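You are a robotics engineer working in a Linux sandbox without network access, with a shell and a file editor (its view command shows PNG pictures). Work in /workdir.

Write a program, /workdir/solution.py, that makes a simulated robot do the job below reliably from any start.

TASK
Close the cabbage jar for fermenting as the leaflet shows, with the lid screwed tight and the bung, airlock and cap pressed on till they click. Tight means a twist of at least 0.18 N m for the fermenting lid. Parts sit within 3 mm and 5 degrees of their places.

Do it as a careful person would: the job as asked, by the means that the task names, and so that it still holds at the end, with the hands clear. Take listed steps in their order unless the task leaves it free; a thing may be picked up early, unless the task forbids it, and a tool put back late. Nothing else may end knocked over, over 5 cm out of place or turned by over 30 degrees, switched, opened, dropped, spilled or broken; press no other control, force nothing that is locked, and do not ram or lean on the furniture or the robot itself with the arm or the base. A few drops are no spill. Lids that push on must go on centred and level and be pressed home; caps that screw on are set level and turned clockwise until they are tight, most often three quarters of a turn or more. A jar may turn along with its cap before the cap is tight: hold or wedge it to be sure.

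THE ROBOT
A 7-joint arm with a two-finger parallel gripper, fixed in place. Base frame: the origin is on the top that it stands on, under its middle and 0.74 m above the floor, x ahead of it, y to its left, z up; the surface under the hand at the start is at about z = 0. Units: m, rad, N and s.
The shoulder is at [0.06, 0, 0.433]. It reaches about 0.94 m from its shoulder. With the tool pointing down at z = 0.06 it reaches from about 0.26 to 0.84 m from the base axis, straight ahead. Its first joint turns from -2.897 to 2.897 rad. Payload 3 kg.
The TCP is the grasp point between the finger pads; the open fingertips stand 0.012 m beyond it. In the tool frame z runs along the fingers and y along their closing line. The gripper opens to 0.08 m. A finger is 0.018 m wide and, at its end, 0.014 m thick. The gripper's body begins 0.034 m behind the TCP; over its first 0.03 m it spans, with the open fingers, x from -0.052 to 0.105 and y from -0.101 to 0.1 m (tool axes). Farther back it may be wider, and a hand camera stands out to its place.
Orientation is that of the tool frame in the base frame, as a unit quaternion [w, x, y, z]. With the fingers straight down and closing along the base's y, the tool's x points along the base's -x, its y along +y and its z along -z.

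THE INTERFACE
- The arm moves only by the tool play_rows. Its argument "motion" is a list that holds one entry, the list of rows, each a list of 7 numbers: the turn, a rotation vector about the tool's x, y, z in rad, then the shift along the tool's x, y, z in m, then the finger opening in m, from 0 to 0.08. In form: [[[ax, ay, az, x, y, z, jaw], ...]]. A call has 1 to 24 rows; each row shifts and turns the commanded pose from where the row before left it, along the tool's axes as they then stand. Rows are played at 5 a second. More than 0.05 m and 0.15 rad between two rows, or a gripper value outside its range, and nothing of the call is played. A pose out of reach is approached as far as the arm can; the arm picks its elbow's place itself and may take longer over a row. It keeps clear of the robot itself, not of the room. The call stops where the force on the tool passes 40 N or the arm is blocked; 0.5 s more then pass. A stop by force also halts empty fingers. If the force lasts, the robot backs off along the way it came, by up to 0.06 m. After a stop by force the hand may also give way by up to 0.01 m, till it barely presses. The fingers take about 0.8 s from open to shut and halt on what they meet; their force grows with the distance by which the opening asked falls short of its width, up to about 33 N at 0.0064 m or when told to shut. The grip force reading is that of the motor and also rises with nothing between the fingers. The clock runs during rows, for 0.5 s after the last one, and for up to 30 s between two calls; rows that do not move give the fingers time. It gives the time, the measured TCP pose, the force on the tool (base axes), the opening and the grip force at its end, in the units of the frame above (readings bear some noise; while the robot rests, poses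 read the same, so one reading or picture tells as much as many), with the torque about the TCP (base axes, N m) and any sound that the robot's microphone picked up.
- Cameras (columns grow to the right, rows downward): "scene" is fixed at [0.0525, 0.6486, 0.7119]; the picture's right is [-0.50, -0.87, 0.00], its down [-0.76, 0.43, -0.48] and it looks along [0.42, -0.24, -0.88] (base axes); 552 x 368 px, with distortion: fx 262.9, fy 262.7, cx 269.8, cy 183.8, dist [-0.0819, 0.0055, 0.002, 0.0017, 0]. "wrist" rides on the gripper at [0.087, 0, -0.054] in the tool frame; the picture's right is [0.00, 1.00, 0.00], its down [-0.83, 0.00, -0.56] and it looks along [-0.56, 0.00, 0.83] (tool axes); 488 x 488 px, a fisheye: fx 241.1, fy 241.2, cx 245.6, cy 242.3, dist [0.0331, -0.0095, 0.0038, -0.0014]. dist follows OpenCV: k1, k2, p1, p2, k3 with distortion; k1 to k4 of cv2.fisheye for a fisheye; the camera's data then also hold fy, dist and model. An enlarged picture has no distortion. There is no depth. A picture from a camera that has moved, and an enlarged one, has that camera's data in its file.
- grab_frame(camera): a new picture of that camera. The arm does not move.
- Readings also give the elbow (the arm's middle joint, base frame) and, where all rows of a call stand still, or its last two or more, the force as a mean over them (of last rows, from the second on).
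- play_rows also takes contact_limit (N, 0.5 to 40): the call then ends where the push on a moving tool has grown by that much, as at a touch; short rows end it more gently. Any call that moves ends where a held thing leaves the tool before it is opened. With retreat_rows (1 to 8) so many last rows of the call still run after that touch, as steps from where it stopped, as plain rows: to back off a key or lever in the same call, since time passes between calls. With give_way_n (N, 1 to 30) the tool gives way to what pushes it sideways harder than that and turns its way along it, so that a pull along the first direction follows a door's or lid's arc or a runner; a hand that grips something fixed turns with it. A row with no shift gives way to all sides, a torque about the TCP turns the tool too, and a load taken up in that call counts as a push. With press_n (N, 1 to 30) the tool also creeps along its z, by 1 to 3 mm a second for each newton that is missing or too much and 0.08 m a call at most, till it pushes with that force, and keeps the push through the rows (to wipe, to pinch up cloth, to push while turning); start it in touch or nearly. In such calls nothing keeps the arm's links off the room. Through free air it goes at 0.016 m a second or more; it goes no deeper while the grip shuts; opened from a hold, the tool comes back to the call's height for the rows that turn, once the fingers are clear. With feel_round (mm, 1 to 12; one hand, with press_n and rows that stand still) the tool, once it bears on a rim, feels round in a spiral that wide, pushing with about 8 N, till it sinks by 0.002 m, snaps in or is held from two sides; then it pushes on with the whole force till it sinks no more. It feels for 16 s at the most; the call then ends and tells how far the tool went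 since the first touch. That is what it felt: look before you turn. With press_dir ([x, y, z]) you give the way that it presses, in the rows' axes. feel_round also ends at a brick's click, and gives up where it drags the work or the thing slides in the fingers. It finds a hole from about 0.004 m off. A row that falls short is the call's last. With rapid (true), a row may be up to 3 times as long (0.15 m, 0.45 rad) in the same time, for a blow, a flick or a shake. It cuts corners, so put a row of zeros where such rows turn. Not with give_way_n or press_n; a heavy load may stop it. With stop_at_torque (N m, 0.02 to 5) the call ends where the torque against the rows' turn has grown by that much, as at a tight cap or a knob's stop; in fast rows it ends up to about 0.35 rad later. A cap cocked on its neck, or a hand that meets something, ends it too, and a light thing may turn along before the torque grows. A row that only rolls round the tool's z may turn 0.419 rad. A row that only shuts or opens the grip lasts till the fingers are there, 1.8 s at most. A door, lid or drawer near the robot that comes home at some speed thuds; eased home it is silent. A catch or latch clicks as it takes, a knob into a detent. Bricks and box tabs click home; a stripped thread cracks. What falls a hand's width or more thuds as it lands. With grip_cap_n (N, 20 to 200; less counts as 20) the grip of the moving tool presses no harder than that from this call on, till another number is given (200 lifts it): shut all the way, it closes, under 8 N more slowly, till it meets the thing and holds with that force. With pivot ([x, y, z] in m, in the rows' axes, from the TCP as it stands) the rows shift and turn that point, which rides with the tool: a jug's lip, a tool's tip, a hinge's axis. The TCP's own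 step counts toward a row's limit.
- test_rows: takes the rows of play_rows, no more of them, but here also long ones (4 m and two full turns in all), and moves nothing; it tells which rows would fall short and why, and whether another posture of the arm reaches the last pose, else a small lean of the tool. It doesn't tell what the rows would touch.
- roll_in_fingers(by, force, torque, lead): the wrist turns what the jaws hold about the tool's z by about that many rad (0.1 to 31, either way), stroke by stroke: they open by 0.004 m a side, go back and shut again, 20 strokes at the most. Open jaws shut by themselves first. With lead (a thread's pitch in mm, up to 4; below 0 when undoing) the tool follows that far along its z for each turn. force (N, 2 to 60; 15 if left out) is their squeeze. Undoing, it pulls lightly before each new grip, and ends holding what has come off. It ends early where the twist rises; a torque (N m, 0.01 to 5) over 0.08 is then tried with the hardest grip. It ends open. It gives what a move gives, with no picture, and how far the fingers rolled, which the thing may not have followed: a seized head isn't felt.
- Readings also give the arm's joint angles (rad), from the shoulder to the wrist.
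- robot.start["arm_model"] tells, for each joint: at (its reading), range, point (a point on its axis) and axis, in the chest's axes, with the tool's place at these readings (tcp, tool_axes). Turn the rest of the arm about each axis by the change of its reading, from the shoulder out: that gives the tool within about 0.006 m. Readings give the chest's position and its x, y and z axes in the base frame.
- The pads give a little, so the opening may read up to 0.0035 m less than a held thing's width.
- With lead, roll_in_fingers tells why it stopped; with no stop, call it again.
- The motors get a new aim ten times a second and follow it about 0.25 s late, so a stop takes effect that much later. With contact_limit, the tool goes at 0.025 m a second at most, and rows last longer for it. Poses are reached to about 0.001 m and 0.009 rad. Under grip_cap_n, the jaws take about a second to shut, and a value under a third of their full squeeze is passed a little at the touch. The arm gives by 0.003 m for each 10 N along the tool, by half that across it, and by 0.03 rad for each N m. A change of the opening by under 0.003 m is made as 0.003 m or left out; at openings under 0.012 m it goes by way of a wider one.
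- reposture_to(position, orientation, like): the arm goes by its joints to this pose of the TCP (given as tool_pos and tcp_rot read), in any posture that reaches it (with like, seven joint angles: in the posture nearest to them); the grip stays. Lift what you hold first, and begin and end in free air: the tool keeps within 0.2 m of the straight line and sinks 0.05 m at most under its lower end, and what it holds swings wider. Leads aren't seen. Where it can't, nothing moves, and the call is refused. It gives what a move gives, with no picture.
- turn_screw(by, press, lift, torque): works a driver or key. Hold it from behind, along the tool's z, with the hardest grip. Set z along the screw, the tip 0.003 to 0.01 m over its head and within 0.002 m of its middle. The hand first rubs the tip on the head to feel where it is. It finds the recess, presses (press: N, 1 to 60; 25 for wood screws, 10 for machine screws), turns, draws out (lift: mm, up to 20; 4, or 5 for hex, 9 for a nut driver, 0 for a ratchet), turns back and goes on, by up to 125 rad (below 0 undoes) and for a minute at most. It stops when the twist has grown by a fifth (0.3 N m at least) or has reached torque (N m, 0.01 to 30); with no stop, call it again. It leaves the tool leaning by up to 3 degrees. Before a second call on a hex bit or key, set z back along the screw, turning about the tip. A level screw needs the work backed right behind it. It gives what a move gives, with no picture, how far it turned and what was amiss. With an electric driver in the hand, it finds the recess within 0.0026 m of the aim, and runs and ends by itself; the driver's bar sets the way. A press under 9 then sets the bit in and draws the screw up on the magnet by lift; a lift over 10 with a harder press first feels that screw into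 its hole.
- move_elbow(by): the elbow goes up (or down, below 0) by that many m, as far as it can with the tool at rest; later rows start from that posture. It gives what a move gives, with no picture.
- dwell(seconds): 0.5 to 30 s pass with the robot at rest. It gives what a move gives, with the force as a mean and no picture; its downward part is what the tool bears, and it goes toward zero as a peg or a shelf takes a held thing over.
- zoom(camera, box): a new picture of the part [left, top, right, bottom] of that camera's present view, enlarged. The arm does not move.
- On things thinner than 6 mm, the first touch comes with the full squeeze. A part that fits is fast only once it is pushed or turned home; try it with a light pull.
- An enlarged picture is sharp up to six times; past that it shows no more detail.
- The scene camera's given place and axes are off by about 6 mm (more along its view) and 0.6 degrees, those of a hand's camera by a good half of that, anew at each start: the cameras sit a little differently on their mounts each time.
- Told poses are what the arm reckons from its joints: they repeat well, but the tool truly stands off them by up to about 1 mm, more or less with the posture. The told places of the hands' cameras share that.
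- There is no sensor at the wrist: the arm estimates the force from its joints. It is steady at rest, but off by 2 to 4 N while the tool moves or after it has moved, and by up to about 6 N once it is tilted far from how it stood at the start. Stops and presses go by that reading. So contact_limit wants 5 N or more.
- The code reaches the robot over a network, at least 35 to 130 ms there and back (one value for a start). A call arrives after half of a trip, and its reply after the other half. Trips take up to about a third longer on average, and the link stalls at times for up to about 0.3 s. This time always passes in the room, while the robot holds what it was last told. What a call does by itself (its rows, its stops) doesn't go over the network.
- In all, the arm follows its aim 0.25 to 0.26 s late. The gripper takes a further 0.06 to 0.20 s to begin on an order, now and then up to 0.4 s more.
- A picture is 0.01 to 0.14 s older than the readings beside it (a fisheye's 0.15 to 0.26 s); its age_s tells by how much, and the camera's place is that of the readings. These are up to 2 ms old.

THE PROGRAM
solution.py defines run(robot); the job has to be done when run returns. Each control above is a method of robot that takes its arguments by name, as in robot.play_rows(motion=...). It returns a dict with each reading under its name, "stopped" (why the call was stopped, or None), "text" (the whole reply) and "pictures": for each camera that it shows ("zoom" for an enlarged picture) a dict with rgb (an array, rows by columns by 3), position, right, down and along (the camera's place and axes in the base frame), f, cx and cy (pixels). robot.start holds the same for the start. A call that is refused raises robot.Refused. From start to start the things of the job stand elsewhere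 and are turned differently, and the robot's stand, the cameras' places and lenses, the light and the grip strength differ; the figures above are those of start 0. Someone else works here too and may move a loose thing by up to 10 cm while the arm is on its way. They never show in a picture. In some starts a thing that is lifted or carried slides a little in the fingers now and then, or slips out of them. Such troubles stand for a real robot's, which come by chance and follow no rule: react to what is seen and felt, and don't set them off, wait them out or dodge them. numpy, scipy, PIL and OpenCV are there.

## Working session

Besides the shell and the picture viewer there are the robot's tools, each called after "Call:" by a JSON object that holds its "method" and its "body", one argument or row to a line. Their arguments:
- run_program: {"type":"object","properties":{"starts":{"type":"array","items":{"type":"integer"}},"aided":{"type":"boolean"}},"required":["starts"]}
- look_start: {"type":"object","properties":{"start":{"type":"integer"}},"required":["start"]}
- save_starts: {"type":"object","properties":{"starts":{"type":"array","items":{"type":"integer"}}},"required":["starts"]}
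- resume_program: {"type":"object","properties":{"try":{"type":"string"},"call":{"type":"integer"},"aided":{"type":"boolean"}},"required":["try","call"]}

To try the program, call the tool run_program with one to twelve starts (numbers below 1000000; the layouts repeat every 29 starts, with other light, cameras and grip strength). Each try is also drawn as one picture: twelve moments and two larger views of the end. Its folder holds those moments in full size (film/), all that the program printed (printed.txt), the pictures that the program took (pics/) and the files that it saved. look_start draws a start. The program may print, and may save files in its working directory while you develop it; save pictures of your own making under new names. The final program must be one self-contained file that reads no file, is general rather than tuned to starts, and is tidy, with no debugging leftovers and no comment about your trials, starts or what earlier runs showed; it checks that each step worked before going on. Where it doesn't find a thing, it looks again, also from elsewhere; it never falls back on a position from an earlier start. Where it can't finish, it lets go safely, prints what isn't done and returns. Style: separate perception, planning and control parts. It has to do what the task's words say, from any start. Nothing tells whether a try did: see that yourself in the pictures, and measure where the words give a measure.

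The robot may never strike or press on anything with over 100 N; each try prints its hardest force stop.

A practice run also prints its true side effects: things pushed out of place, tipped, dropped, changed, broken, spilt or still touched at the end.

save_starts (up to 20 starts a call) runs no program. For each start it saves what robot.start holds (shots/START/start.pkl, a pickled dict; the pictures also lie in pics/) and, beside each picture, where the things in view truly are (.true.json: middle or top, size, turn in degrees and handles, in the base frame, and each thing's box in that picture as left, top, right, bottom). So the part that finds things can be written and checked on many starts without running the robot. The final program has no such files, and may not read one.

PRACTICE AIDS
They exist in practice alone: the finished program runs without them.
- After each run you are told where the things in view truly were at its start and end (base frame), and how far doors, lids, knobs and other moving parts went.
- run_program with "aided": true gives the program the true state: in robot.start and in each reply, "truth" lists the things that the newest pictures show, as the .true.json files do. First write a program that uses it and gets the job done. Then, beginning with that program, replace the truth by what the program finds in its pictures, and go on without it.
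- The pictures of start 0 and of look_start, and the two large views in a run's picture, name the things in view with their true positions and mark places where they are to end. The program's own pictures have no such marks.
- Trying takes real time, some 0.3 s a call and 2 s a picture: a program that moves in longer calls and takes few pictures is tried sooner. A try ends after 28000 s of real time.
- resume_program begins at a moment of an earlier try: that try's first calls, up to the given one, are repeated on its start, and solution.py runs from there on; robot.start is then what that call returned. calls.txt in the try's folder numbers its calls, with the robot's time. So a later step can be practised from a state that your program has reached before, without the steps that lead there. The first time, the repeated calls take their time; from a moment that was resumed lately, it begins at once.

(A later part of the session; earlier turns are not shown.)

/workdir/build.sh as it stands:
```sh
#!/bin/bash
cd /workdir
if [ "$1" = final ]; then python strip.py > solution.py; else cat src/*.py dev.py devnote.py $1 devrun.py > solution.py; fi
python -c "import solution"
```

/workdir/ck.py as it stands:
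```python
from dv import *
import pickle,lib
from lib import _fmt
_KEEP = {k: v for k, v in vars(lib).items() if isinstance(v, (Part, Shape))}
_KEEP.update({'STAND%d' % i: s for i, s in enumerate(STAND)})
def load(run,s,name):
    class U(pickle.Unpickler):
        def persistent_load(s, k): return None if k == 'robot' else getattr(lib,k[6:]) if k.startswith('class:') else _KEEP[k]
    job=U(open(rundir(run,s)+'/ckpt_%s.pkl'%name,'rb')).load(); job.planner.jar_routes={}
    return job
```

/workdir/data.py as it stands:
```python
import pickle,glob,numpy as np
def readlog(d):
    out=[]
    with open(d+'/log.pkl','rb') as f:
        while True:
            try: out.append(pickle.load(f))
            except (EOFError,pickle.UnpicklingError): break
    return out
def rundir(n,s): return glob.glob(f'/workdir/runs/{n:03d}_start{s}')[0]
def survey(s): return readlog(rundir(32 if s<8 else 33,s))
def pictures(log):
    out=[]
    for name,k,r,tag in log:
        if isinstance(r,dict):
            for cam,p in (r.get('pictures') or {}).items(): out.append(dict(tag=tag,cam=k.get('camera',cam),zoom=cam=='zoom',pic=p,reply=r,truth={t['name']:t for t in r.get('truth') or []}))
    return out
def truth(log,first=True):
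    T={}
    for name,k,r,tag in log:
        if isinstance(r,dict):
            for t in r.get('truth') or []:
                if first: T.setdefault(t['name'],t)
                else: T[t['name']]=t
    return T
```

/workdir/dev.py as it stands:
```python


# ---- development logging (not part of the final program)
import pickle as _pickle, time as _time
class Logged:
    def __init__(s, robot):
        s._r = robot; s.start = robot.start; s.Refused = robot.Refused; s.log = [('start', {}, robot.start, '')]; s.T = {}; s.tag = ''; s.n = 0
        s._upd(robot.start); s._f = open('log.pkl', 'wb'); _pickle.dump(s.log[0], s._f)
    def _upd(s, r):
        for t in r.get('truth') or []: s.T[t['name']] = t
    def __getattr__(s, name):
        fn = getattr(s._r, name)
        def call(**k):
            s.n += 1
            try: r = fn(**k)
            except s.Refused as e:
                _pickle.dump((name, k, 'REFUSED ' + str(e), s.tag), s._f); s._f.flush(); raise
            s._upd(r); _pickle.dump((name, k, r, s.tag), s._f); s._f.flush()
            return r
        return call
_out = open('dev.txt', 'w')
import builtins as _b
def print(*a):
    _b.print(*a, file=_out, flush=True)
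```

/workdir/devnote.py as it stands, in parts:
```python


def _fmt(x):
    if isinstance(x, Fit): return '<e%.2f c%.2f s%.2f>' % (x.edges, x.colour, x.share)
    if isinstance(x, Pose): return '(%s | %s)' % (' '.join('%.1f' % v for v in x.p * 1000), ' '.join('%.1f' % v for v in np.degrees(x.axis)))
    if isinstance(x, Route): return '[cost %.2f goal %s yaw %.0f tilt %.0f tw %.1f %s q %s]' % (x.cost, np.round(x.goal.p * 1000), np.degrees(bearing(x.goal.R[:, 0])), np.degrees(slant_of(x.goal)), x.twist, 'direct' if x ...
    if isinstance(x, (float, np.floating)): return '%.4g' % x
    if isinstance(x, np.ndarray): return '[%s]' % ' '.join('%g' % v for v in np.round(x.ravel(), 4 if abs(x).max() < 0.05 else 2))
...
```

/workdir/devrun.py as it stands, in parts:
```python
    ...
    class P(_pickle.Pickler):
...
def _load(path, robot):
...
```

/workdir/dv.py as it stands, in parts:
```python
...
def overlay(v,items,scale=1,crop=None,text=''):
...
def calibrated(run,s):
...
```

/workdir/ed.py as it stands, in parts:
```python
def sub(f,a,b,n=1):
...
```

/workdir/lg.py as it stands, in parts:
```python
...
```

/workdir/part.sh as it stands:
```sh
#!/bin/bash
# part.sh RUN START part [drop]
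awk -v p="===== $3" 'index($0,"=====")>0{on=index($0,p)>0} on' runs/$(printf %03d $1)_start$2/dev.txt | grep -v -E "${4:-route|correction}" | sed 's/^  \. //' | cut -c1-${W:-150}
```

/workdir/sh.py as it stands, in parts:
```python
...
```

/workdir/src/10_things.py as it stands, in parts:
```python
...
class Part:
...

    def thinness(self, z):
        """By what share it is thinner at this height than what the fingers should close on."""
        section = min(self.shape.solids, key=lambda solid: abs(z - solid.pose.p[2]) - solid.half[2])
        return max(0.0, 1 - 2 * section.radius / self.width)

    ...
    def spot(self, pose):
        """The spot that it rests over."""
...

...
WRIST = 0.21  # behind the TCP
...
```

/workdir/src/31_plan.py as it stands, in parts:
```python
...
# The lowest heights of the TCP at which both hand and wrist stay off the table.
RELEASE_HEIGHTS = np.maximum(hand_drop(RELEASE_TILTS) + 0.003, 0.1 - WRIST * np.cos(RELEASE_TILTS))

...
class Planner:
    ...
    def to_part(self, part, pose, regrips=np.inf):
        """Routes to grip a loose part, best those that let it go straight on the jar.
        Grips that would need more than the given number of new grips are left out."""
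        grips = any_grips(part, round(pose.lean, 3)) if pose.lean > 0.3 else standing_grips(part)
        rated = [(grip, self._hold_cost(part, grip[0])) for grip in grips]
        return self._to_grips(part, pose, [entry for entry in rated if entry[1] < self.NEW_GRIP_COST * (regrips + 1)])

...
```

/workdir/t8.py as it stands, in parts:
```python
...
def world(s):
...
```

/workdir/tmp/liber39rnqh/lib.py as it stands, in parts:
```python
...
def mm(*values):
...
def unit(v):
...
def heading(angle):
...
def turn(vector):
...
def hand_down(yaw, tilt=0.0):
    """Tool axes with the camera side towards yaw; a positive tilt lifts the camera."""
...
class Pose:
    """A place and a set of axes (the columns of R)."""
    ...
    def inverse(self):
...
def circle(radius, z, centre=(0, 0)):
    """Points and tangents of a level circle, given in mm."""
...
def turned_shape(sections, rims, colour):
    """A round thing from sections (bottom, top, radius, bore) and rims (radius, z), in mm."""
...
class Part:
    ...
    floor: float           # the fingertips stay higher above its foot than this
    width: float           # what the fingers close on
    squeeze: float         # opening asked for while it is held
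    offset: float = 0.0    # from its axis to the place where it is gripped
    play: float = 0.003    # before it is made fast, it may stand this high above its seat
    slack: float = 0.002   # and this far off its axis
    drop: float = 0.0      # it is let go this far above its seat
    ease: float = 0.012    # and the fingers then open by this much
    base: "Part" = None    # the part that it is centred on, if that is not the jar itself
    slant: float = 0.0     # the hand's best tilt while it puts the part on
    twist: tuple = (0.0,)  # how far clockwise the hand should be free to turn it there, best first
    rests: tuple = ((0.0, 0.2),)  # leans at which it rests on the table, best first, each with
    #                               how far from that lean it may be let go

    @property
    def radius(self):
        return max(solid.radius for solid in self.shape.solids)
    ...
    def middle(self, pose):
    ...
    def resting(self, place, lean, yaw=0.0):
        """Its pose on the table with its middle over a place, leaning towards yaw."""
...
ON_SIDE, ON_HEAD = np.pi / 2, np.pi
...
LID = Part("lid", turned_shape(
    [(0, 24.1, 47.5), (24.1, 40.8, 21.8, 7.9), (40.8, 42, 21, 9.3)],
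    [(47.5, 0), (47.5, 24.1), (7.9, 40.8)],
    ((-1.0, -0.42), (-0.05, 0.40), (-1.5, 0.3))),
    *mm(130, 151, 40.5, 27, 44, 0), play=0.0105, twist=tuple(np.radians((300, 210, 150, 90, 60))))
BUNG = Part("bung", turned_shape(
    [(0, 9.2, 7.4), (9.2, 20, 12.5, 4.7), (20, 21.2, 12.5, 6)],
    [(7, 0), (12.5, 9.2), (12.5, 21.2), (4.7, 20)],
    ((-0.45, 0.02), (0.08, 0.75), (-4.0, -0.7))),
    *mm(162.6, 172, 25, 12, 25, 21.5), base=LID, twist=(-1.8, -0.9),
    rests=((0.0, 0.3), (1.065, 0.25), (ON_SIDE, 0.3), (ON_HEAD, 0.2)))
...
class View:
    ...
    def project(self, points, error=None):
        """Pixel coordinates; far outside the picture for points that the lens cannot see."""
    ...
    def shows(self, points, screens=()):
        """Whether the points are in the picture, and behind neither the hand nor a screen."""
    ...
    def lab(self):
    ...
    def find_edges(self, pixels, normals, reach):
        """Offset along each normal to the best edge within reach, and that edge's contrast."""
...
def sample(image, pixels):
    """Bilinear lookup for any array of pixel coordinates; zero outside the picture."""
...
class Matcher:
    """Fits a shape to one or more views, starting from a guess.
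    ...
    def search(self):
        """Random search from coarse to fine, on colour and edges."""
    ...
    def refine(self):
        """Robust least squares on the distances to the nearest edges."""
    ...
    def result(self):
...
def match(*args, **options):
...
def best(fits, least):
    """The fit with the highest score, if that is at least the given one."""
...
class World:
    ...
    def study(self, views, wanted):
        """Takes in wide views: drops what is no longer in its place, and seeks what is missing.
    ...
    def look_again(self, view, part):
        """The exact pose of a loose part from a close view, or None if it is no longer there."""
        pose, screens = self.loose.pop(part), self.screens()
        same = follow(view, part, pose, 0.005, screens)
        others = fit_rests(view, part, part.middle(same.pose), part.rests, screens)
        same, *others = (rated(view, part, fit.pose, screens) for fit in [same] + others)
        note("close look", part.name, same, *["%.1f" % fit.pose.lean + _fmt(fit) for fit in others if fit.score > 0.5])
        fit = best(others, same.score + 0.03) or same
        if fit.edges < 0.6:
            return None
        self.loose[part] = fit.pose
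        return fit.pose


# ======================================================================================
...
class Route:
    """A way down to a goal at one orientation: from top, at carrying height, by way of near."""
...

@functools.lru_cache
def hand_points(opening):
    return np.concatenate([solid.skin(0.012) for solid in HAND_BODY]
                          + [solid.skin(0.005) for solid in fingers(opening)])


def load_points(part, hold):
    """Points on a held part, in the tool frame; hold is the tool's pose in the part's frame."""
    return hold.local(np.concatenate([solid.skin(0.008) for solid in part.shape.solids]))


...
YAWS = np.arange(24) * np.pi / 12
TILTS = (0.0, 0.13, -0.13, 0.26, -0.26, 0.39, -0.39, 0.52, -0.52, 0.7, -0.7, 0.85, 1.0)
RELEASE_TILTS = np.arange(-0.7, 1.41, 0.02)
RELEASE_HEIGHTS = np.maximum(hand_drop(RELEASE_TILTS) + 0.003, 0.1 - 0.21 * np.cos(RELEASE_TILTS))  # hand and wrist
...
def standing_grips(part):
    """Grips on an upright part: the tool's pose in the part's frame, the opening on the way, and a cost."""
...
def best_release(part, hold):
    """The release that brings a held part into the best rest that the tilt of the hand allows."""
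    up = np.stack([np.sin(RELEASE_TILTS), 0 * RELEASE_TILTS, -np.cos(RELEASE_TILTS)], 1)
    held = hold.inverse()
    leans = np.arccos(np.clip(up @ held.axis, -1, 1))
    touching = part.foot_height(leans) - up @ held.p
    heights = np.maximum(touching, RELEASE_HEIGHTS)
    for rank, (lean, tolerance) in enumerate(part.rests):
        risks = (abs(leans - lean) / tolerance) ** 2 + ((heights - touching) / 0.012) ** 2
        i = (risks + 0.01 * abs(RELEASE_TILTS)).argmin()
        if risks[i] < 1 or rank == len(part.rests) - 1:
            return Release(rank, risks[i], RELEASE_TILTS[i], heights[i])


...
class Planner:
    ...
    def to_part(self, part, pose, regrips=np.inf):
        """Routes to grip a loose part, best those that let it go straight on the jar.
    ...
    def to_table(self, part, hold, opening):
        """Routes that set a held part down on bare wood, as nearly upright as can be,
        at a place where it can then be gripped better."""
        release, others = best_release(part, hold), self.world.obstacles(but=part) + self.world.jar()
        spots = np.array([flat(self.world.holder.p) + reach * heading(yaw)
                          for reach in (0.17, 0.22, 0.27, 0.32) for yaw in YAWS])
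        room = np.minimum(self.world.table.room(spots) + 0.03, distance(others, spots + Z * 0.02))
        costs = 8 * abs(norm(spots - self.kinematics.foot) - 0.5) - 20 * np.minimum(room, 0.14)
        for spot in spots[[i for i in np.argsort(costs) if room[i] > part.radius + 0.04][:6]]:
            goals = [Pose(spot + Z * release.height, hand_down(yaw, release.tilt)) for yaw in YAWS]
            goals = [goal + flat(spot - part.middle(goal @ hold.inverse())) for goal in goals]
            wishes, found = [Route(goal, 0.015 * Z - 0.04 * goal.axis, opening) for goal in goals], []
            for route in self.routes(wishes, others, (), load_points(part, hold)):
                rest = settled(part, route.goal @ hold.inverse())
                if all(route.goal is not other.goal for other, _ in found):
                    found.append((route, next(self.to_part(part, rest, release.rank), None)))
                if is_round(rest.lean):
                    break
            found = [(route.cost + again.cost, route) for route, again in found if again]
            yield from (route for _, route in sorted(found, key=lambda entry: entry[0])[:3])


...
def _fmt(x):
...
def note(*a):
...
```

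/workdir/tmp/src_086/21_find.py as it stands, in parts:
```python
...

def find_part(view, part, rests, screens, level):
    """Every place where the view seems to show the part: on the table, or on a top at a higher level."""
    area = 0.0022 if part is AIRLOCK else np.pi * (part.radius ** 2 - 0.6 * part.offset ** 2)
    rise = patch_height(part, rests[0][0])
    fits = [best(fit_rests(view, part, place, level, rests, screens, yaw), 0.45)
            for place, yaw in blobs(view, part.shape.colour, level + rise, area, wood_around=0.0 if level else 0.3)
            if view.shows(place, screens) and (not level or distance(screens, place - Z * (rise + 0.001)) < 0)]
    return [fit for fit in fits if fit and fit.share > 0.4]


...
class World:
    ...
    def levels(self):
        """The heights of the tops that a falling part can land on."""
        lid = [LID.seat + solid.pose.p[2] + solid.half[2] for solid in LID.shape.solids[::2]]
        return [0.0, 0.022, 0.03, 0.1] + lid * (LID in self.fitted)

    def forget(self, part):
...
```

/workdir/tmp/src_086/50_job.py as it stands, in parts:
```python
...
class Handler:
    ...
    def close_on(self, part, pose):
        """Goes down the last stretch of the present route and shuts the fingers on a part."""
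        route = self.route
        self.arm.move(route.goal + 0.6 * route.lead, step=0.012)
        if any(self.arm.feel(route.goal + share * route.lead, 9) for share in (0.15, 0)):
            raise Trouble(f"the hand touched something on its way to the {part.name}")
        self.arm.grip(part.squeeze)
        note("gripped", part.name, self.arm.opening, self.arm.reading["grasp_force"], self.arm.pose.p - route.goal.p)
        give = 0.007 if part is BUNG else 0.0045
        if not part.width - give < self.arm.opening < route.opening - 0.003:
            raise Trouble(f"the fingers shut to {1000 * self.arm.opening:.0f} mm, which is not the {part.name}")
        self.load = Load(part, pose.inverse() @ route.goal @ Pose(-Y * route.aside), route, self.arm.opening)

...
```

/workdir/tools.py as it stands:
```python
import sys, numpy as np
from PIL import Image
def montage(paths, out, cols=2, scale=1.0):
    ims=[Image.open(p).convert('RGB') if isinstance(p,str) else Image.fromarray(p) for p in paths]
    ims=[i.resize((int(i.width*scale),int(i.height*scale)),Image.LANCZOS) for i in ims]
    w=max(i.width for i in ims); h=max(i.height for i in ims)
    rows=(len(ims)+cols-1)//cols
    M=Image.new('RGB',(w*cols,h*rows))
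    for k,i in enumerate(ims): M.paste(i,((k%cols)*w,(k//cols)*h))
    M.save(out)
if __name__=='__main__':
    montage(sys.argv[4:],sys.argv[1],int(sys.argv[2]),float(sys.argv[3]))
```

```bash
cd /workdir && cat > t80.py <<'E'
from dv import *
from lib import _fmt
import builtins
log,V,h=calibrated(88,119)
vs=[v for v in V if v.zoom and 195<v.n<230]
outer=turned_shape([(0,24.1,47.5),(24.1,40.8,21.8,7.9)],[(47.5,0),(47.5,24.1)],LID.shape.colour)
g=LID.resting(np.array([0.554,0.245,0]),np.pi)
ims=[]
v=vs[1]
res=[]
for yaw in np.arange(4)*np.pi/2:
  cup=turned_shape([(0,21,47.5,44),(21,24.1,47.5,7.9),(24.1,40.8,21.8,7.9)],[(47.5,0),(47.5,24.1),(44,0),(7.9,21)],LID.shape.colour)
  g=LID.resting(np.array([0.554,0.245,0]),np.pi-0.3,yaw)
  for _ in range(2):
    m=Matcher([v],cup,g,(0.008,0.008,0.008,0.2,0.2,0.2),pivot=LID.middle(g)); f=m.search().refine().result(); g=f.pose
  builtins.print(yaw,_fmt(f),_fmt(g),LID.middle(g).round(4),g.lean); res.append(f)
g=best(res,0).pose
# radial profile in rim plane
for v in vs:
  for z in (0,):
    rs=np.arange(42,50,0.25); an=np.arange(120)*np.pi/60
    pts=g@(mm(0,0,z)+rs[:,None,None]*1e-3*heading(an))
    prof=sample(v.lab[...,0],v.project(pts)); ok=v.shows(pts[-1])
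    d=np.abs(np.diff(prof,axis=0))[:,ok].mean(1); builtins.print(np.c_[rs[1:]-0.125,d].round(2).T)
  break
for z in np.arange(17,24.1,0.5):
  for r in (7.6,7.9,8.2):
    pts,_=circle(r,z); ol=v.project(g@pts); c=ol.mean(0); nrm=unit(ol-c)
    off,con=v.find_edges(ol,nrm,4); builtins.print('%.1f/%.1f:%.2f'%(z,r,np.abs(off).mean()),end=' ')
  builtins.print()
montage([overlay(v,[(cup,g)]) for v in vs],'tmp/m1.png',3,1.2)
E
python t80.py
```

```text
0.0 <e0.76 c0.92 s0.97> (558.7 249.9 46.5 | -10.2 -10.3 -55.4) [0.5549 0.2462 0.0262] 2.8856781415879014
1.5707963267948966 <e0.72 c0.91 s0.97> (558.8 250.1 46.8 | -10.3 -10.3 -55.4) [0.5551 0.2463 0.0264] 2.88527720239679
3.141592653589793 <e0.72 c0.91 s0.97> (558.8 250.1 46.8 | -10.1 -10.3 -55.4) [0.5551 0.2463 0.0264] 2.886357744967326
4.71238898038469 <e0.75 c0.92 s0.97> (558.7 250.0 46.6 | -10.3 -10.3 -55.4) [0.5549 0.2462 0.0262] 2.8856179059559737
[[42.12 42.38 42.62 42.88 43.12 43.38 43.62 43.88 44.12 44.38 44.62 44.88
  45.12 45.38 45.62 45.88 46.12 46.38 46.62 46.88 47.12 47.38 47.62 47.88
  48.12 48.38 48.62 48.88 49.12 49.38 49.62]
 [ 0.57  0.68  1.21  2.57  4.18  4.87  5.88  4.74  1.42  0.29  0.25  0.59
   2.29  4.27  4.18  2.19  0.73  0.27  0.28  1.09  2.55  3.38  3.76  3.05
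   1.6   0.98  0.82  0.74  0.78  0.85  0.83]]
17.0/7.6:1.88 17.0/7.9:1.83 17.0/8.2:1.89 
17.5/7.6:2.48 17.5/7.9:2.03 17.5/8.2:1.80 
18.0/7.6:2.41 18.0/7.9:2.48 18.0/8.2:1.70 
18.5/7.6:1.98 18.5/7.9:1.98 18.5/8.2:1.71 
19.0/7.6:1.53 19.0/7.9:1.51 19.0/8.2:1.88 
19.5/7.6:1.14 19.5/7.9:1.06 19.5/8.2:1.56 
20.0/7.6:0.87 20.0/7.9:0.63 20.0/8.2:1.44 
20.5/7.6:0.95 20.5/7.9:0.41 20.5/8.2:1.35 
21.0/7.6:1.03 21.0/7.9:0.64 21.0/8.2:1.26 
21.5/7.6:1.28 21.5/7.9:1.05 21.5/8.2:1.34 
22.0/7.6:1.65 22.0/7.9:1.47 22.0/8.2:1.66 
22.5/7.6:2.05 22.5/7.9:1.93 22.5/8.2:2.07 
23.0/7.6:2.01 23.0/7.9:2.38 23.0/8.2:2.06 
23.5/7.6:2.03 23.5/7.9:2.50 23.5/8.2:2.14 
24.0/7.6:1.93 24.0/7.9:2.24 24.0/8.2:2.35 
```

View /workdir/tmp/m1.png

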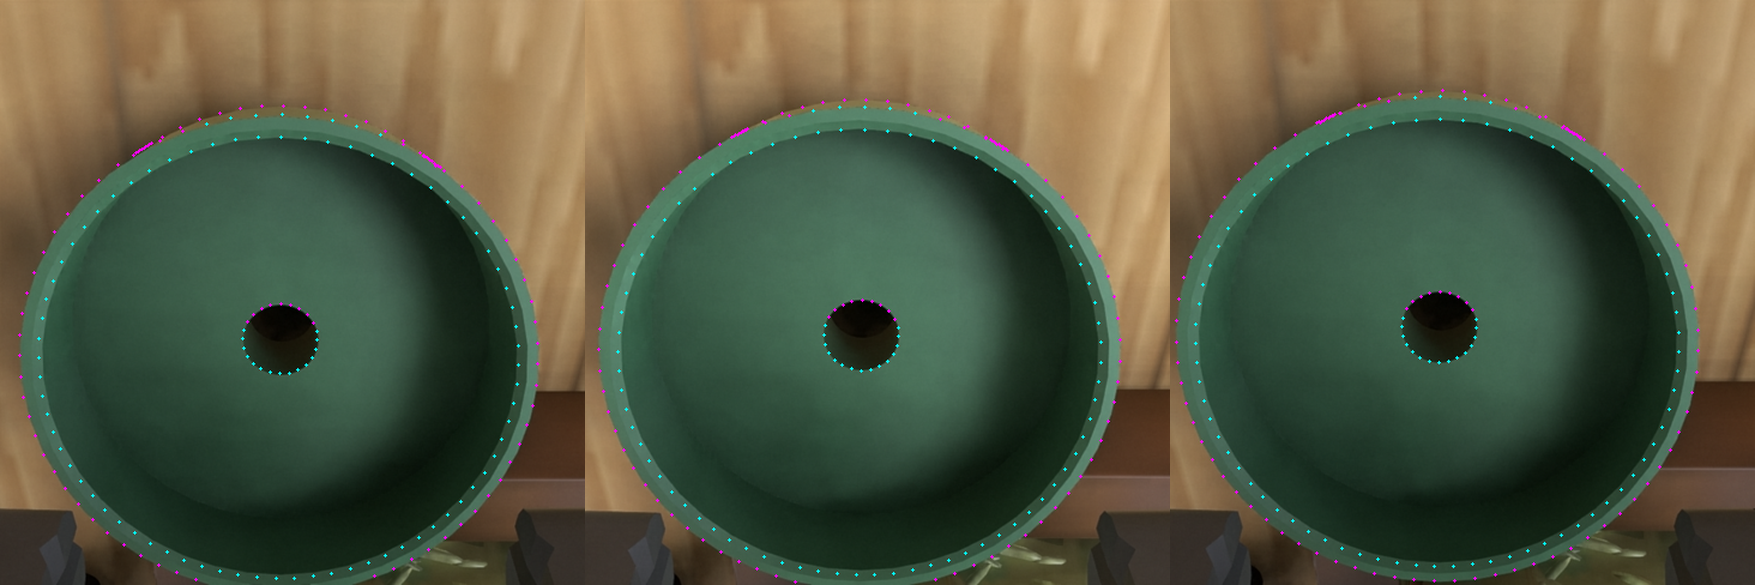

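```bash
cd /workdir && python - <<'E'
from ed import *
sub('things','''    [(0, 24.1, 47.5), (24.1, 40.8, 21.8, 7.9), (40.8, 42, 21, 9.3)],
    [(47.5, 0), (47.5, 24.1), (7.9, 40.8)],
    ((-1.0, -0.42), (-0.05, 0.40), (-1.5, 0.3))),
    *mm(130, 151, 40.5, 27, 44, 0), play=0.0105, twist=tuple(np.radians((300, 210, 150, 90, 60))))
''','''    [(0, 20.5, 47.5, 43.6), (20.5, 24.1, 47.5, 7.9), (24.1, 40.8, 21.8, 7.9), (40.8, 42, 21, 9.3)],
    [(47.5, 0), (45.5, 0), (7.9, 20.5), (47.5, 24.1), (7.9, 40.8)],
    ((-1.0, -0.42), (-0.05, 0.40), (-1.5, 0.3))),
    *mm(130, 151, 40.5, 27, 44, 0), play=0.0105, twist=tuple(np.radians((300, 210, 150, 90, 60))),
    skirt=0.004, fall=0.04, rests=((0.0, 1.13), (ON_SIDE, 0.1), (ON_HEAD, 0.2)))
''')
sub('things','''    base: "Part" = None ''','''    skirt: float = 0.0     # thickness of the wall by which it is taken when it lies open side up
    fall: float = 0.012    # it may fall this far when it is let go on the table
    base: "Part" = None ''')
sub('things','''    def thinness(self, z):''','''    def shows_skirt(self, pose):
        return self.skirt > 0 and pose.lean > 2.2

    def thinness(self, z):''')
sub('find','''for solid in LID.shape.solids[::2]]''','''for solid in LID.shape.solids[1::2]]''')
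sub('find','''def find_part(view, part, rests, screens, level):''','''def fit_propped(view, part, guesses, screens):
    """The fit of a part that leans on something, from guesses in its ordinary rests; or None."""
    fits = []
    for pose in guesses:
        for spread in (0.2, 0.1):
            fit = match([view], part.shape, pose, [spread * part.radius] * 3 + [spread] * 3,
                        pivot=part.middle(pose), screens=screens)
            pose = fit.pose
        fits.append(fit)
    note("propped", part.name, *[(_fmt(fit), _fmt(fit.pose)) for fit in fits])
    return best([fit for fit in fits if fit.edges > 0.65 and -0.004 < part.spot(fit.pose)[2] < 0.035], 0.55)


def find_part(view, part, rests, screens, level):''')
sub('find','''        if fit.edges < 0.6:
            return self.forget(part)
''','''        if fit.edges < 0.6:
            ranked = sorted([same] + others, key=lambda other: -other.score)
            fit = fit_propped(view, part, [other.pose for other in ranked[:4] if other.score > 0.15], screens)
        if not fit:
            return self.forget(part)
''')
sub('plan','''RELEASE_TILTS = np.arange(-0.7, 1.41, 0.02)''','''RELEASE_TILTS = np.arange(-0.7, 1.49, 0.02)''')
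sub('plan','''0.1 - WRIST * np.cos(RELEASE_TILTS))''','''0.072 - WRIST * np.cos(RELEASE_TILTS))''')
sub('plan','''((heights - touching) / 0.012) ** 2''','''((heights - touching) / part.fall) ** 2''')
sub('plan','''@functools.lru_cache
def any_grips(''','''@functools.lru_cache
def skirt_grips(part):
    """The same for a part that lies open side up: one finger goes in, and the hand leans along the wall."""
    return [(Pose(0.002 * Z, turn(Z * yaw) @ turn(Y * np.pi))
             @ Pose(side * Y * (part.radius - part.skirt / 2), hand_down(0.0, tilt)), part.skirt + 0.016, 0.0)
            for yaw, tilt, side in itertools.product(YAWS, (-0.78, -0.7, -0.64, -0.58, -0.3, 0, 0.4), (1, -1))]


@functools.lru_cache
def any_grips(''')
sub('plan','''        grips = any_grips(part, round(pose.lean, 3)) if pose.lean > 0.3 else standing_grips(part)
''','''        grips = (standing_grips(part) if pose.lean < 0.7 else skirt_grips(part) if part.shows_skirt(pose)
                 else any_grips(part, round(pose.lean, 3)))
''')
sub('plan','''            wishes, found = [Route(goal, 0.015 * Z - 0.04 * goal.axis, opening) for goal in goals], []
''','''            retreat = max(0.04, 1.7 * part.radius)  # far enough for it to tip over past the fingertips
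            wishes, found = [Route(goal, 0.015 * Z - retreat * goal.axis, opening) for goal in goals], []
''')
sub('job','''        give = 0.007 if part is BUNG else 0.0045
        if not part.width - give < self.arm.opening < route.opening - 0.003:
''','''        least = 0.001 if part.shows_skirt(pose) else part.width - (0.007 if part is BUNG else 0.0045)
        if not least < self.arm.opening < route.opening - 0.003:
''')
E
cat > t81.py <<'E'
from ck import *
from lib import _fmt
import builtins
job=load(88,119,'lid'); w,P=job.world,job.planner
log,V,h=calibrated(88,119)
w.last_seen[LID]=w.loose.pop(LID)
for n in (192,204):
    v=[v for v in V if v.n==n][0]; t0=time.time(); w.loose.pop(LID,None); w.study([v],[LID]); builtins.print(time.time()-t0)
v=[v for v in V if v.n==212][0]; t0=time.time(); builtins.print(_fmt(w.look_again(v,LID)),time.time()-t0)
for pose in (w.loose[LID],LID.resting(np.array([0.5,0.35,0]),np.pi)):
  w.loose[LID]=pose; t0=time.time()
  R=list(itertools.islice(P.to_part(LID,pose),4))
  for r in R:
    hold=pose.inverse()@r.goal; builtins.print(_fmt(r),round(r.gap,4),best_release(LID,hold),round(time.time()-t0))
  hold=pose.inverse()@R[0].goal; del w.loose[LID]
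  for r in itertools.islice(P.to_table(LID,hold,0.02),3): builtins.print('   down',_fmt(r),(r.goal@hold.inverse()).lean,round(time.time()-t0))
E
python t81.py
```

```text
  .  located lid <e0.53 c0.47 s0.70> (562.4 249.5 0.0 | 0.0 0.0 57.3) 1
1.7060270309448242
  .  located lid <e0.64 c0.55 s0.70> (561.6 248.2 0.0 | 0.0 0.0 57.3) 1
1.6425261497497559
  .  close look lid <e0.16 c0.16 s0.90>
  .  propped lid ('<e0.31 c0.50 s0.95>', '(555.8 243.5 33.2 | 27.3 48.4 14.0)') ('<e0.25 c0.51 s0.94>', '(555.2 238.6 30.2 | 16.3 52.4 16.3)') ('<e0.89 c0.85 s0.97>', '(558.6 249.9 46.4 | -10.2 -10.3 -55.4)') ('<e0.53 c0.83 s0.94>', '(565.4 256.0 39.7 | -35.1 -33.0 -31.0)')
(558.6 249.9 46.4 | -10.2 -10.3 -55.4) 3.414454460144043
[cost 5.57 goal [549. 294.  38.] yaw 8 tilt -29 tw 0.0 REGRIP q [ 0.5  0.6  0.   1.4  0.   1.7 -2.8]] 0.0349 Release(rank=1, risk=np.float64(0.008470760046636898), tilt=np.float64(1.2800000000000018), height=np.float64(0.04751639529522781)) 1
[cost 5.58 goal [538. 290.  41.] yaw 24 tilt -31 tw 0.0 REGRIP q [ 0.6  0.6 -0.   1.4 -0.   1.7 -3. ]] 0.0339 Release(rank=1, risk=np.float64(0.008470760046636898), tilt=np.float64(1.2800000000000018), height=np.float64(0.04751639529522789)) 1
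[cost 5.70 goal [528. 284.  44.] yaw 41 tilt -32 tw 0.0 REGRIP q [ 0.6  0.5 -0.1  1.5 -0.1  1.7 -3.3]] 0.0286 Release(rank=1, risk=np.float64(0.008470760046636489), tilt=np.float64(1.2800000000000018), height=np.float64(0.047516395295227866)) 1
[cost 5.71 goal [560. 294.  36.] yaw -8 tilt -27 tw 0.0 REGRIP q [ 0.5  0.6  0.1  1.4  0.1  1.7 -2.6]] 0.026 Release(rank=1, risk=np.float64(0.008470760046636898), tilt=np.float64(1.2800000000000018), height=np.float64(0.047516395295227776)) 1
   down [cost 0.95 goal [391. 334.  48.] yaw 180 tilt 73 tw 0.0 direct q [0.3 0.7 0.3 1.3 0.5 2.2 0.6]] 1.5615926535897915 4
   down [cost 0.80 goal [326. 360.  48.] yaw 90 tilt 73 tw 0.0 direct q [ 1.2 -0.3 -0.7  2.7  1.7  0.9  0.6]] 1.5615926535897915 4
   down [cost 1.30 goal [411. 409.  48.] yaw -75 tilt 73 tw 0.0 direct q [ 1.1  0.9  0.2  1.1 -0.8  2.3 -0.7]] 1.5615926535897915 4
[cost 4.70 goal [468. 382.  40.] yaw 45 tilt -37 tw 0.0 REGRIP q [ 0.8  0.6 -0.   1.3 -0.   1.9 -3.2]] 0.05 Release(rank=0, risk=np.float64(0.8866403220716856), tilt=np.float64(1.460000000000002), height=np.float64(0.0497055148055025)) 1
[cost 4.72 goal [477. 389.  40.] yaw 30 tilt -37 tw 0.0 REGRIP q [ 0.7  0.7  0.1  1.2  0.1  1.9 -2.9]] 0.05 Release(rank=0, risk=np.float64(0.8866403220716859), tilt=np.float64(1.460000000000002), height=np.float64(0.0497055148055025)) 1
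[cost 4.75 goal [488. 394.  40.] yaw 15 tilt -37 tw 0.0 REGRIP q [ 0.5  0.7  0.1  1.2  0.2  1.8 -2.7]] 0.05 Release(rank=0, risk=np.float64(0.8866403220716856), tilt=np.float64(1.460000000000002), height=np.float64(0.0497055148055025)) 1
[cost 4.76 goal [523. 311.  40.] yaw 30 tilt -37 tw 0.0 REGRIP q [ 0.6  0.6  0.   1.3  0.   1.9 -3.1]] 0.0416 Release(rank=0, risk=np.float64(0.8866403220716852), tilt=np.float64(1.460000000000002), height=np.float64(0.0497055148055025)) 1
   down [cost 1.57 goal [403. 416.  50.] yaw -60 tilt 84 tw 0.0 direct q [ 1.3  0.8  0.1  1.4 -1.   2.2 -0.7]] 1.0415926535897917 4
   down [cost 0.92 goal [400. 437.  50.] yaw 30 tilt 84 tw 0.0 direct q [ 1.3 -0.1 -0.1  2.7 -2.4  1.  -0.4]] 1.0415926535897917 5
   down [cost 0.47 goal [471. 402.  50.] yaw -45 tilt 84 tw 0.0 direct q [ 1.3  0.6 -0.   1.7 -1.1  1.8 -0.8]] 1.0415926535897917 6
```

```bash
cd /workdir && python - <<'E'
from ed import *
sub('things','rests=((0.0, 1.13), (ON_SIDE, 0.1), (ON_HEAD, 0.2)))','rests=((0.0, 1.13), (ON_HEAD, 0.2), (ON_SIDE, 0.1)))')
E
python lg.py 88 119 184-193 | cut -c1-200
cat > x22.py <<'E'

def run(robot):
    job = _load('/workdir/runs/088_start119/ckpt_lid.pkl', robot)
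    job.arm.reading = robot.start; job.arm.jaw = 0.08; job.route = None
    job.planner.jar_routes = {}
    job.world.last_seen[LID] = job.world.loose.pop(LID)
    note("=====", "lid")
    _complete(job, LID)
    print("done")
E
./build.sh "x22.py"; sed -n 186,193p runs/088_start119/calls.txt
```

```text
184 play_rows {'contact_limit': 9, 'rows': 1, 'sum': [-0.0011, -0.0002, -0.0006, -0.0001, 0.0001, 0.0081], 'jaw': np.float64(0.06)} -> [0.6808, 0.298, 0.0409] 0.0605 [1.6, -2.7, 1.1] [0.22, -0.02, 0.0
185 play_rows {'rows': 1, 'sum': [0.0, 0.0, 0.0, 0.0, 0.0, 0.0], 'jaw': np.float64(0.0)} -> [0.6809, 0.2976, 0.0405] 0.0431 [1.2, -2.4, 0.8] [0.17, -0.04, -0.02]  
186 play_rows {'rows': 4, 'sum': [0.0, 0.0, 0.0, 0.0, -0.0001, -0.0549], 'jaw': np.float64(0.0)} -> [0.6802, 0.2973, 0.0951] 0.0431 [2.3, -1.3, -2.1] [0.1, 0.18, 0.05]  
187 play_rows {'rows': 7, 'sum': [0.0, 0.0, 0.0, -0.0004, -0.0003, -0.1852], 'jaw': np.float64(0.0)} -> [0.6804, 0.298, 0.198] 0.0 [0.4, -3.6, -1.7] [0.29, -0.11, 0.05] thud stopped in row 4: the held
188 play_rows {'rows': 1, 'sum': [0.0, 0.0, 0.0, 0.0, 0.0, 0.0], 'jaw': np.float64(0.06)} -> [0.6806, 0.2981, 0.1981] 0.0605 [0.4, -3.8, -1.5] [0.29, -0.14, -0.01]  
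189 play_rows {'rows': 5, 'sum': [0.0, 0.0, 0.0, -0.0004, -0.001, -0.1438], 'jaw': np.float64(0.06)} -> [0.6803, 0.2973, 0.3418] 0.0605 [2.3, -0.8, -2.4] [0.2, 0.06, 0.03]  
190 reposture_to {'position': [0.438, 0.182, 0.4], 'like': [0.448, -0.22, -0.0, 2.362, -0.0, 1.22, 0.0]} -> [0.4384, 0.1817, 0.4001] 0.0605 [2.1, -0.9, -0.1] [0.02, 0.18, -0.04]  
191 dwell {'seconds': 0.5} -> [0.4385, 0.1818, 0.4] 0.0605 [2.1, -0.9, -0.1] [0.03, 0.17, -0.05]  
192 grab_frame {'camera': 'wrist'} ->  
193 reposture_to {'position': [0.562, 0.249, 0.342], 'like': [0.461, 0.143, -0.0, 2.13, -0.0, 0.868, -3.466]} -> [0.5621, 0.2498, 0.3421] 0.0605 [-0.4, -1.5, 1.7] [0.24, -0.16, 0.03]  
186 289.1 s play_rows
187 290.9 s play_rows
188 292.2 s play_rows
189 293.8 s play_rows
190 295.9 s reposture_to
191 297.0 s dwell
192 297.1 s grab_frame
193 304.0 s reposture_to
```

Call:
{"method": "resume_program", "body": {
  "try": "088_start119",
  "call": 189
}}

```text
start 119: the program ran to its end; ended at 1170 s after 388 calls; force stops 0; side effects: kr lid on the floor; picture: runs/089_start119/film.png
truly, at the start (base frame, m): follower disc middle [0.516, 0.321, 0.025], turned -12.0 degrees; stoneware weight middle [0.636, 0.538, 0.02], turned -75.0 degrees; rim seal middle [0.747, 0.467, 0.006], turned 130.0 degrees; airlock bell middle [0.179, 0.021, 0.016], turned 24.0 degrees; fermenting lid middle [0.68, 0.297, 0.021], turned -121.0 degrees; rubber bung middle [0.423, 0.209, 0.011], turned 56.0 degrees; airlock middle [0.409, -0.021, 0.017], turned -139.0 degrees; airlock cap middle [0.308, -0.189, 0.008], turned -15.0 degrees; cabbage jar middle [0.506, 0.145, 0.079], turned -135.0 degrees; leaflet middle [0.738, -0.029, 0.133], turned -128.0 degrees; drying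 block middle [0.262, -0.078, 0.011], turned -135.0 degrees
truly, at the end (base frame, m): follower disc middle [0.507, 0.144, 0.119], turned 15.0 degrees; stoneware weight middle [0.507, 0.144, 0.119], turned 75.0 degrees; rim seal middle [0.506, 0.144, 0.146], turned -58.0 degrees; airlock bell middle [0.179, 0.021, 0.016], turned 24.0 degrees; fermenting lid middle [0.702, 0.517, -0.719], turned -29.0 degrees; rubber bung middle [0.418, 0.194, 0.011], turned 104.0 degrees; airlock middle [0.409, -0.021, 0.017], turned -139.0 degrees; airlock cap middle [0.308, -0.189, 0.008], turned -15.0 degrees; green cabbage middle [0.332, -0.502, 0.068], turned -135.0 degrees
CRASH Traceback (most recent call last):
  File "solution.py", line 2379, in run
    try: _run(robot)
         ~~~~^^^^^^^
  File "solution.py", line 2348, in run
    _complete(job, LID)
    ~~~~~~~~~^^^^^^^^^^
  File "solution.py", line 2280, in complete
    raise Trouble(f"the {part.name} could not be put on")
<run_path>.Trouble: the lid could not be put on

_complete(job, LID)
~~~~~~~~~^^^^^^^^^^
File "solution.py", line 2280, in complete
raise Trouble(f"the {part.name} could not be put on")
<run_path>.Trouble: the lid could not be put on
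```

```bash
cd /workdir && W=230 ./part.sh 89 119 lid "located lid None" | head -50; python sh.py 89 119 a0-75 0.55
```

```text
0 ===== lid
0 route [cost 0.42 goal [439. 180. 400.] yaw -155 tilt 13 tw 0.0 direct q [ 0.4 -0.2 -0.   2.4 -0.   1.2  0. ]] (-1, -1)
3 located lid <e0.60 c0.59 s0.69> (561.3 248.1 0.0 | 0.0 0.0 57.3) 1
3 route [cost 1.81 goal [561. 248.  41.] yaw 45 tilt 0 tw 0.0 direct q [ 0.5  0.1 -0.   2.1 -0.   0.9 -3.5]] (-1, -1)
11 close look lid <e0.17 c0.14 s0.90>
11 propped lid ('<e0.28 c0.50 s0.96>', '(556.0 243.8 34.2 | 30.0 47.5 11.2)') ('<e0.89 c0.85 s0.99>', '(558.9 249.7 46.5 | -10.2 -10.2 -55.4)') ('<e0.29 c0.48 s0.96>', '(556.5 241.8 30.0 | 19.5 48.7 23.1)') ('<e0.52 c0.81 s0.96>',
11 correction 0.03503 2.968 0.01207
11 route [cost 5.53 goal [550. 293.  38.] yaw -174 tilt 35 tw 0.0 REGRIP q [0.5 0.7 0.  1.2 0.  1.8 0.4]] (-1, -1)
20 close look lid <e0.92 c0.72 s0.93>
20 correction 0.0004204 3.602e-17 0.03782
24 gripped lid 0.0031 44 [-0.0002 -0.0004 0.0001]
25 route [cost 0.47 goal [404. 411.  40.] yaw 135 tilt 23 tw 0.0 direct q [ 0.8  0.1 -0.1  2.2  0.5  1.   1.2]] (-2, -3)
35 route [cost 4.70 goal [404. 347.  40.] yaw 45 tilt -37 tw 0.0 REGRIP q [ 0.8  0.4  0.   1.7  0.   1.7 -3.1]] (-1, -1)
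43 close look lid <e0.94 c0.59 s1.00> 3.1<e0.94 c0.59 s1.00> 1.6<e0.87 c0.62 s0.14>
43 correction 0.001905 0 0.05
47 gripped lid 0.0037 43.6 [-0.0004 0.0007 0.0001]
48 route [cost 0.70 goal [409. 410.  50.] yaw 150 tilt 84 tw 0.0 direct q [ 0.4  0.6 -0.   1.6  1.   2.   0.7]] (-2, -2)
lid: it slipped out of the fingers
54 route [cost 0.42 goal [374. 279. 400.] yaw -138 tilt 13 tw 0.0 direct q [ 0.7 -0.2 -0.   2.4 -0.   1.2  0. ]] (-1, -1)
57 gone bung <e0.38 c0.10 s1.00>
57 located lid <e0.63 c0.59 s1.00> (439.1 251.8 42.0 | 0.0 0.0 -57.3) 1
57 located bung None None 0
57 route [cost 5.09 goal [407. 284.  40.] yaw 45 tilt -37 tw 0.0 REGRIP q [ 0.7  0.3 -0.   1.9 -0.   1.7 -3.2]] (-1, -1)
61 located bung None None 1
65 close look lid <e0.89 c0.67 s1.00> 3.1<e0.89 c0.67 s1.00>
65 correction 0.002482 0 0.02076
69 gripped lid 0.0037 43.7 [0.0002 -0.0005 -0.0001]
70 route [cost 1.57 goal [403. 416.  50.] yaw -60 tilt 84 tw 0.0 direct q [ 1.3  0.8  0.1  1.4 -1.   2.2 -0.7]] (-2, -2)
72 refused reposture_to it found no way there; nothing moved
72 route [cost 0.92 goal [400. 437.  50.] yaw 30 tilt 84 tw 0.0 direct q [ 1.3 -0.1 -0.1  2.7 -2.4  1.  -0.4]] (-1, -1)
lid: it slipped out of the fingers
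76 route [cost 0.42 goal [296. 347. 400.] yaw -124 tilt 13 tw 0.0 direct q [ 1.  -0.2 -0.   2.4 -0.   1.2  0. ]] (-1, -1)
81 located bung <e0.69 c0.87 s1.00> (419.6 193.0 -0.0 | 0.0 0.0 57.3) 2
81 route [cost 0.81 goal [296. 347. 400.] yaw 84 tilt -6 tw 0.0 direct q [ 1.8 -0.4 -0.8  2.4 -0.4  1.1 -3.3]] (-1, -1)
84 route [cost 0.42 goal [119. 597. 400.] yaw -96 tilt 13 tw 0.0 direct q [ 1.5  0.3 -0.   1.7 -0.   1.4  0. ]] (-1, -1)
87 route [cost 0.42 goal [594. 273. 400.] yaw -153 tilt 13 tw 0.0 direct q [ 0.5  0.3 -0.   1.7 -0.   1.4  0. ]] (-1, -1)
90 route [cost 0.81 goal [ 17. 418. 400.] yaw 124 tilt -6 tw 0.0 direct q [ 2.5 -0.4 -0.8  2.4 -0.4  1.1 -3.3]] (-1, -1)
94 route [cost 0.42 goal [ 17. 418. 400.] yaw -84 tilt 13 tw 0.0 direct q [ 1.7 -0.2 -0.   2.4 -0.   1.2  0. ]] (-1, -1)
97 route [cost 0.81 goal [464. 113. 400.] yaw 44 tilt -6 tw 0.0 direct q [ 1.1 -0.4 -0.8  2.4 -0.4  1.1 -3.3]] (-1, -1)
100 route [cost 0.42 goal [464. 113. 400.] yaw -164 tilt 13 tw 0.0 direct q [ 0.3 -0.2 -0.   2.4 -0.   1.2  0. ]] (-1, -1)
103 route [cost 4.95 goal [-299.  348.  400.] yaw 165 tilt -6 tw 0.0 direct q [ 0.7 -0.9  1.4  2.1  0.9  1.4  2. ]] (-1, -1)
103 route [cost 0.81 goal [ 442. -174.  400.] yaw 4 tilt -6 tw 0.0 direct q [ 0.4 -0.4 -0.8  2.4 -0.4  1.1 -3.3]] (-1, -1)
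106 route [cost 0.42 goal [ 442. -174.  400.] yaw 156 tilt 13 tw 0.0 direct q [-0.4 -0.2 -0.   2.4 -0.   1.2  0. ]] (-1, -1)
109 route [cost 0.81 goal [ 240. -380.  400.] yaw -36 tilt -6 tw 0.0 direct q [-0.3 -0.4 -0.8  2.4 -0.4  1.1 -3.3]] (-1, -1)
112 clutter True <e0.68 c0.38 s0.78> (329.7 -502.4 68.0 | -3.9 10.2 56.2)
112 route [cost 0.42 goal [ 240. -380.  400.] yaw 115 tilt 13 tw 0.0 direct q [-1.1 -0.2 -0.   2.4 -0.   1.2  0. ]] (-1, -1)
lid: the lid is nowhere to be seen
116 route [cost 0.42 goal [296. 347. 400.] yaw -124 tilt 13 tw 0.0 direct q [ 1.  -0.2 -0.   2.4 -0.   1.2  0. ]] (-1, -1)
120 route [cost 0.81 goal [296. 347. 400.] yaw 84 tilt -6 tw 0.0 direct q [ 1.8 -0.4 -0.8  2.4 -0.4  1.1 -3.3]] (-1, -1)
123 route [cost 0.42 goal [119. 597. 400.] yaw -96 tilt 13 tw 0.0 direct q [ 1.5  0.3 -0.   1.7 -0.   1.4  0. ]] (-1, -1)
```

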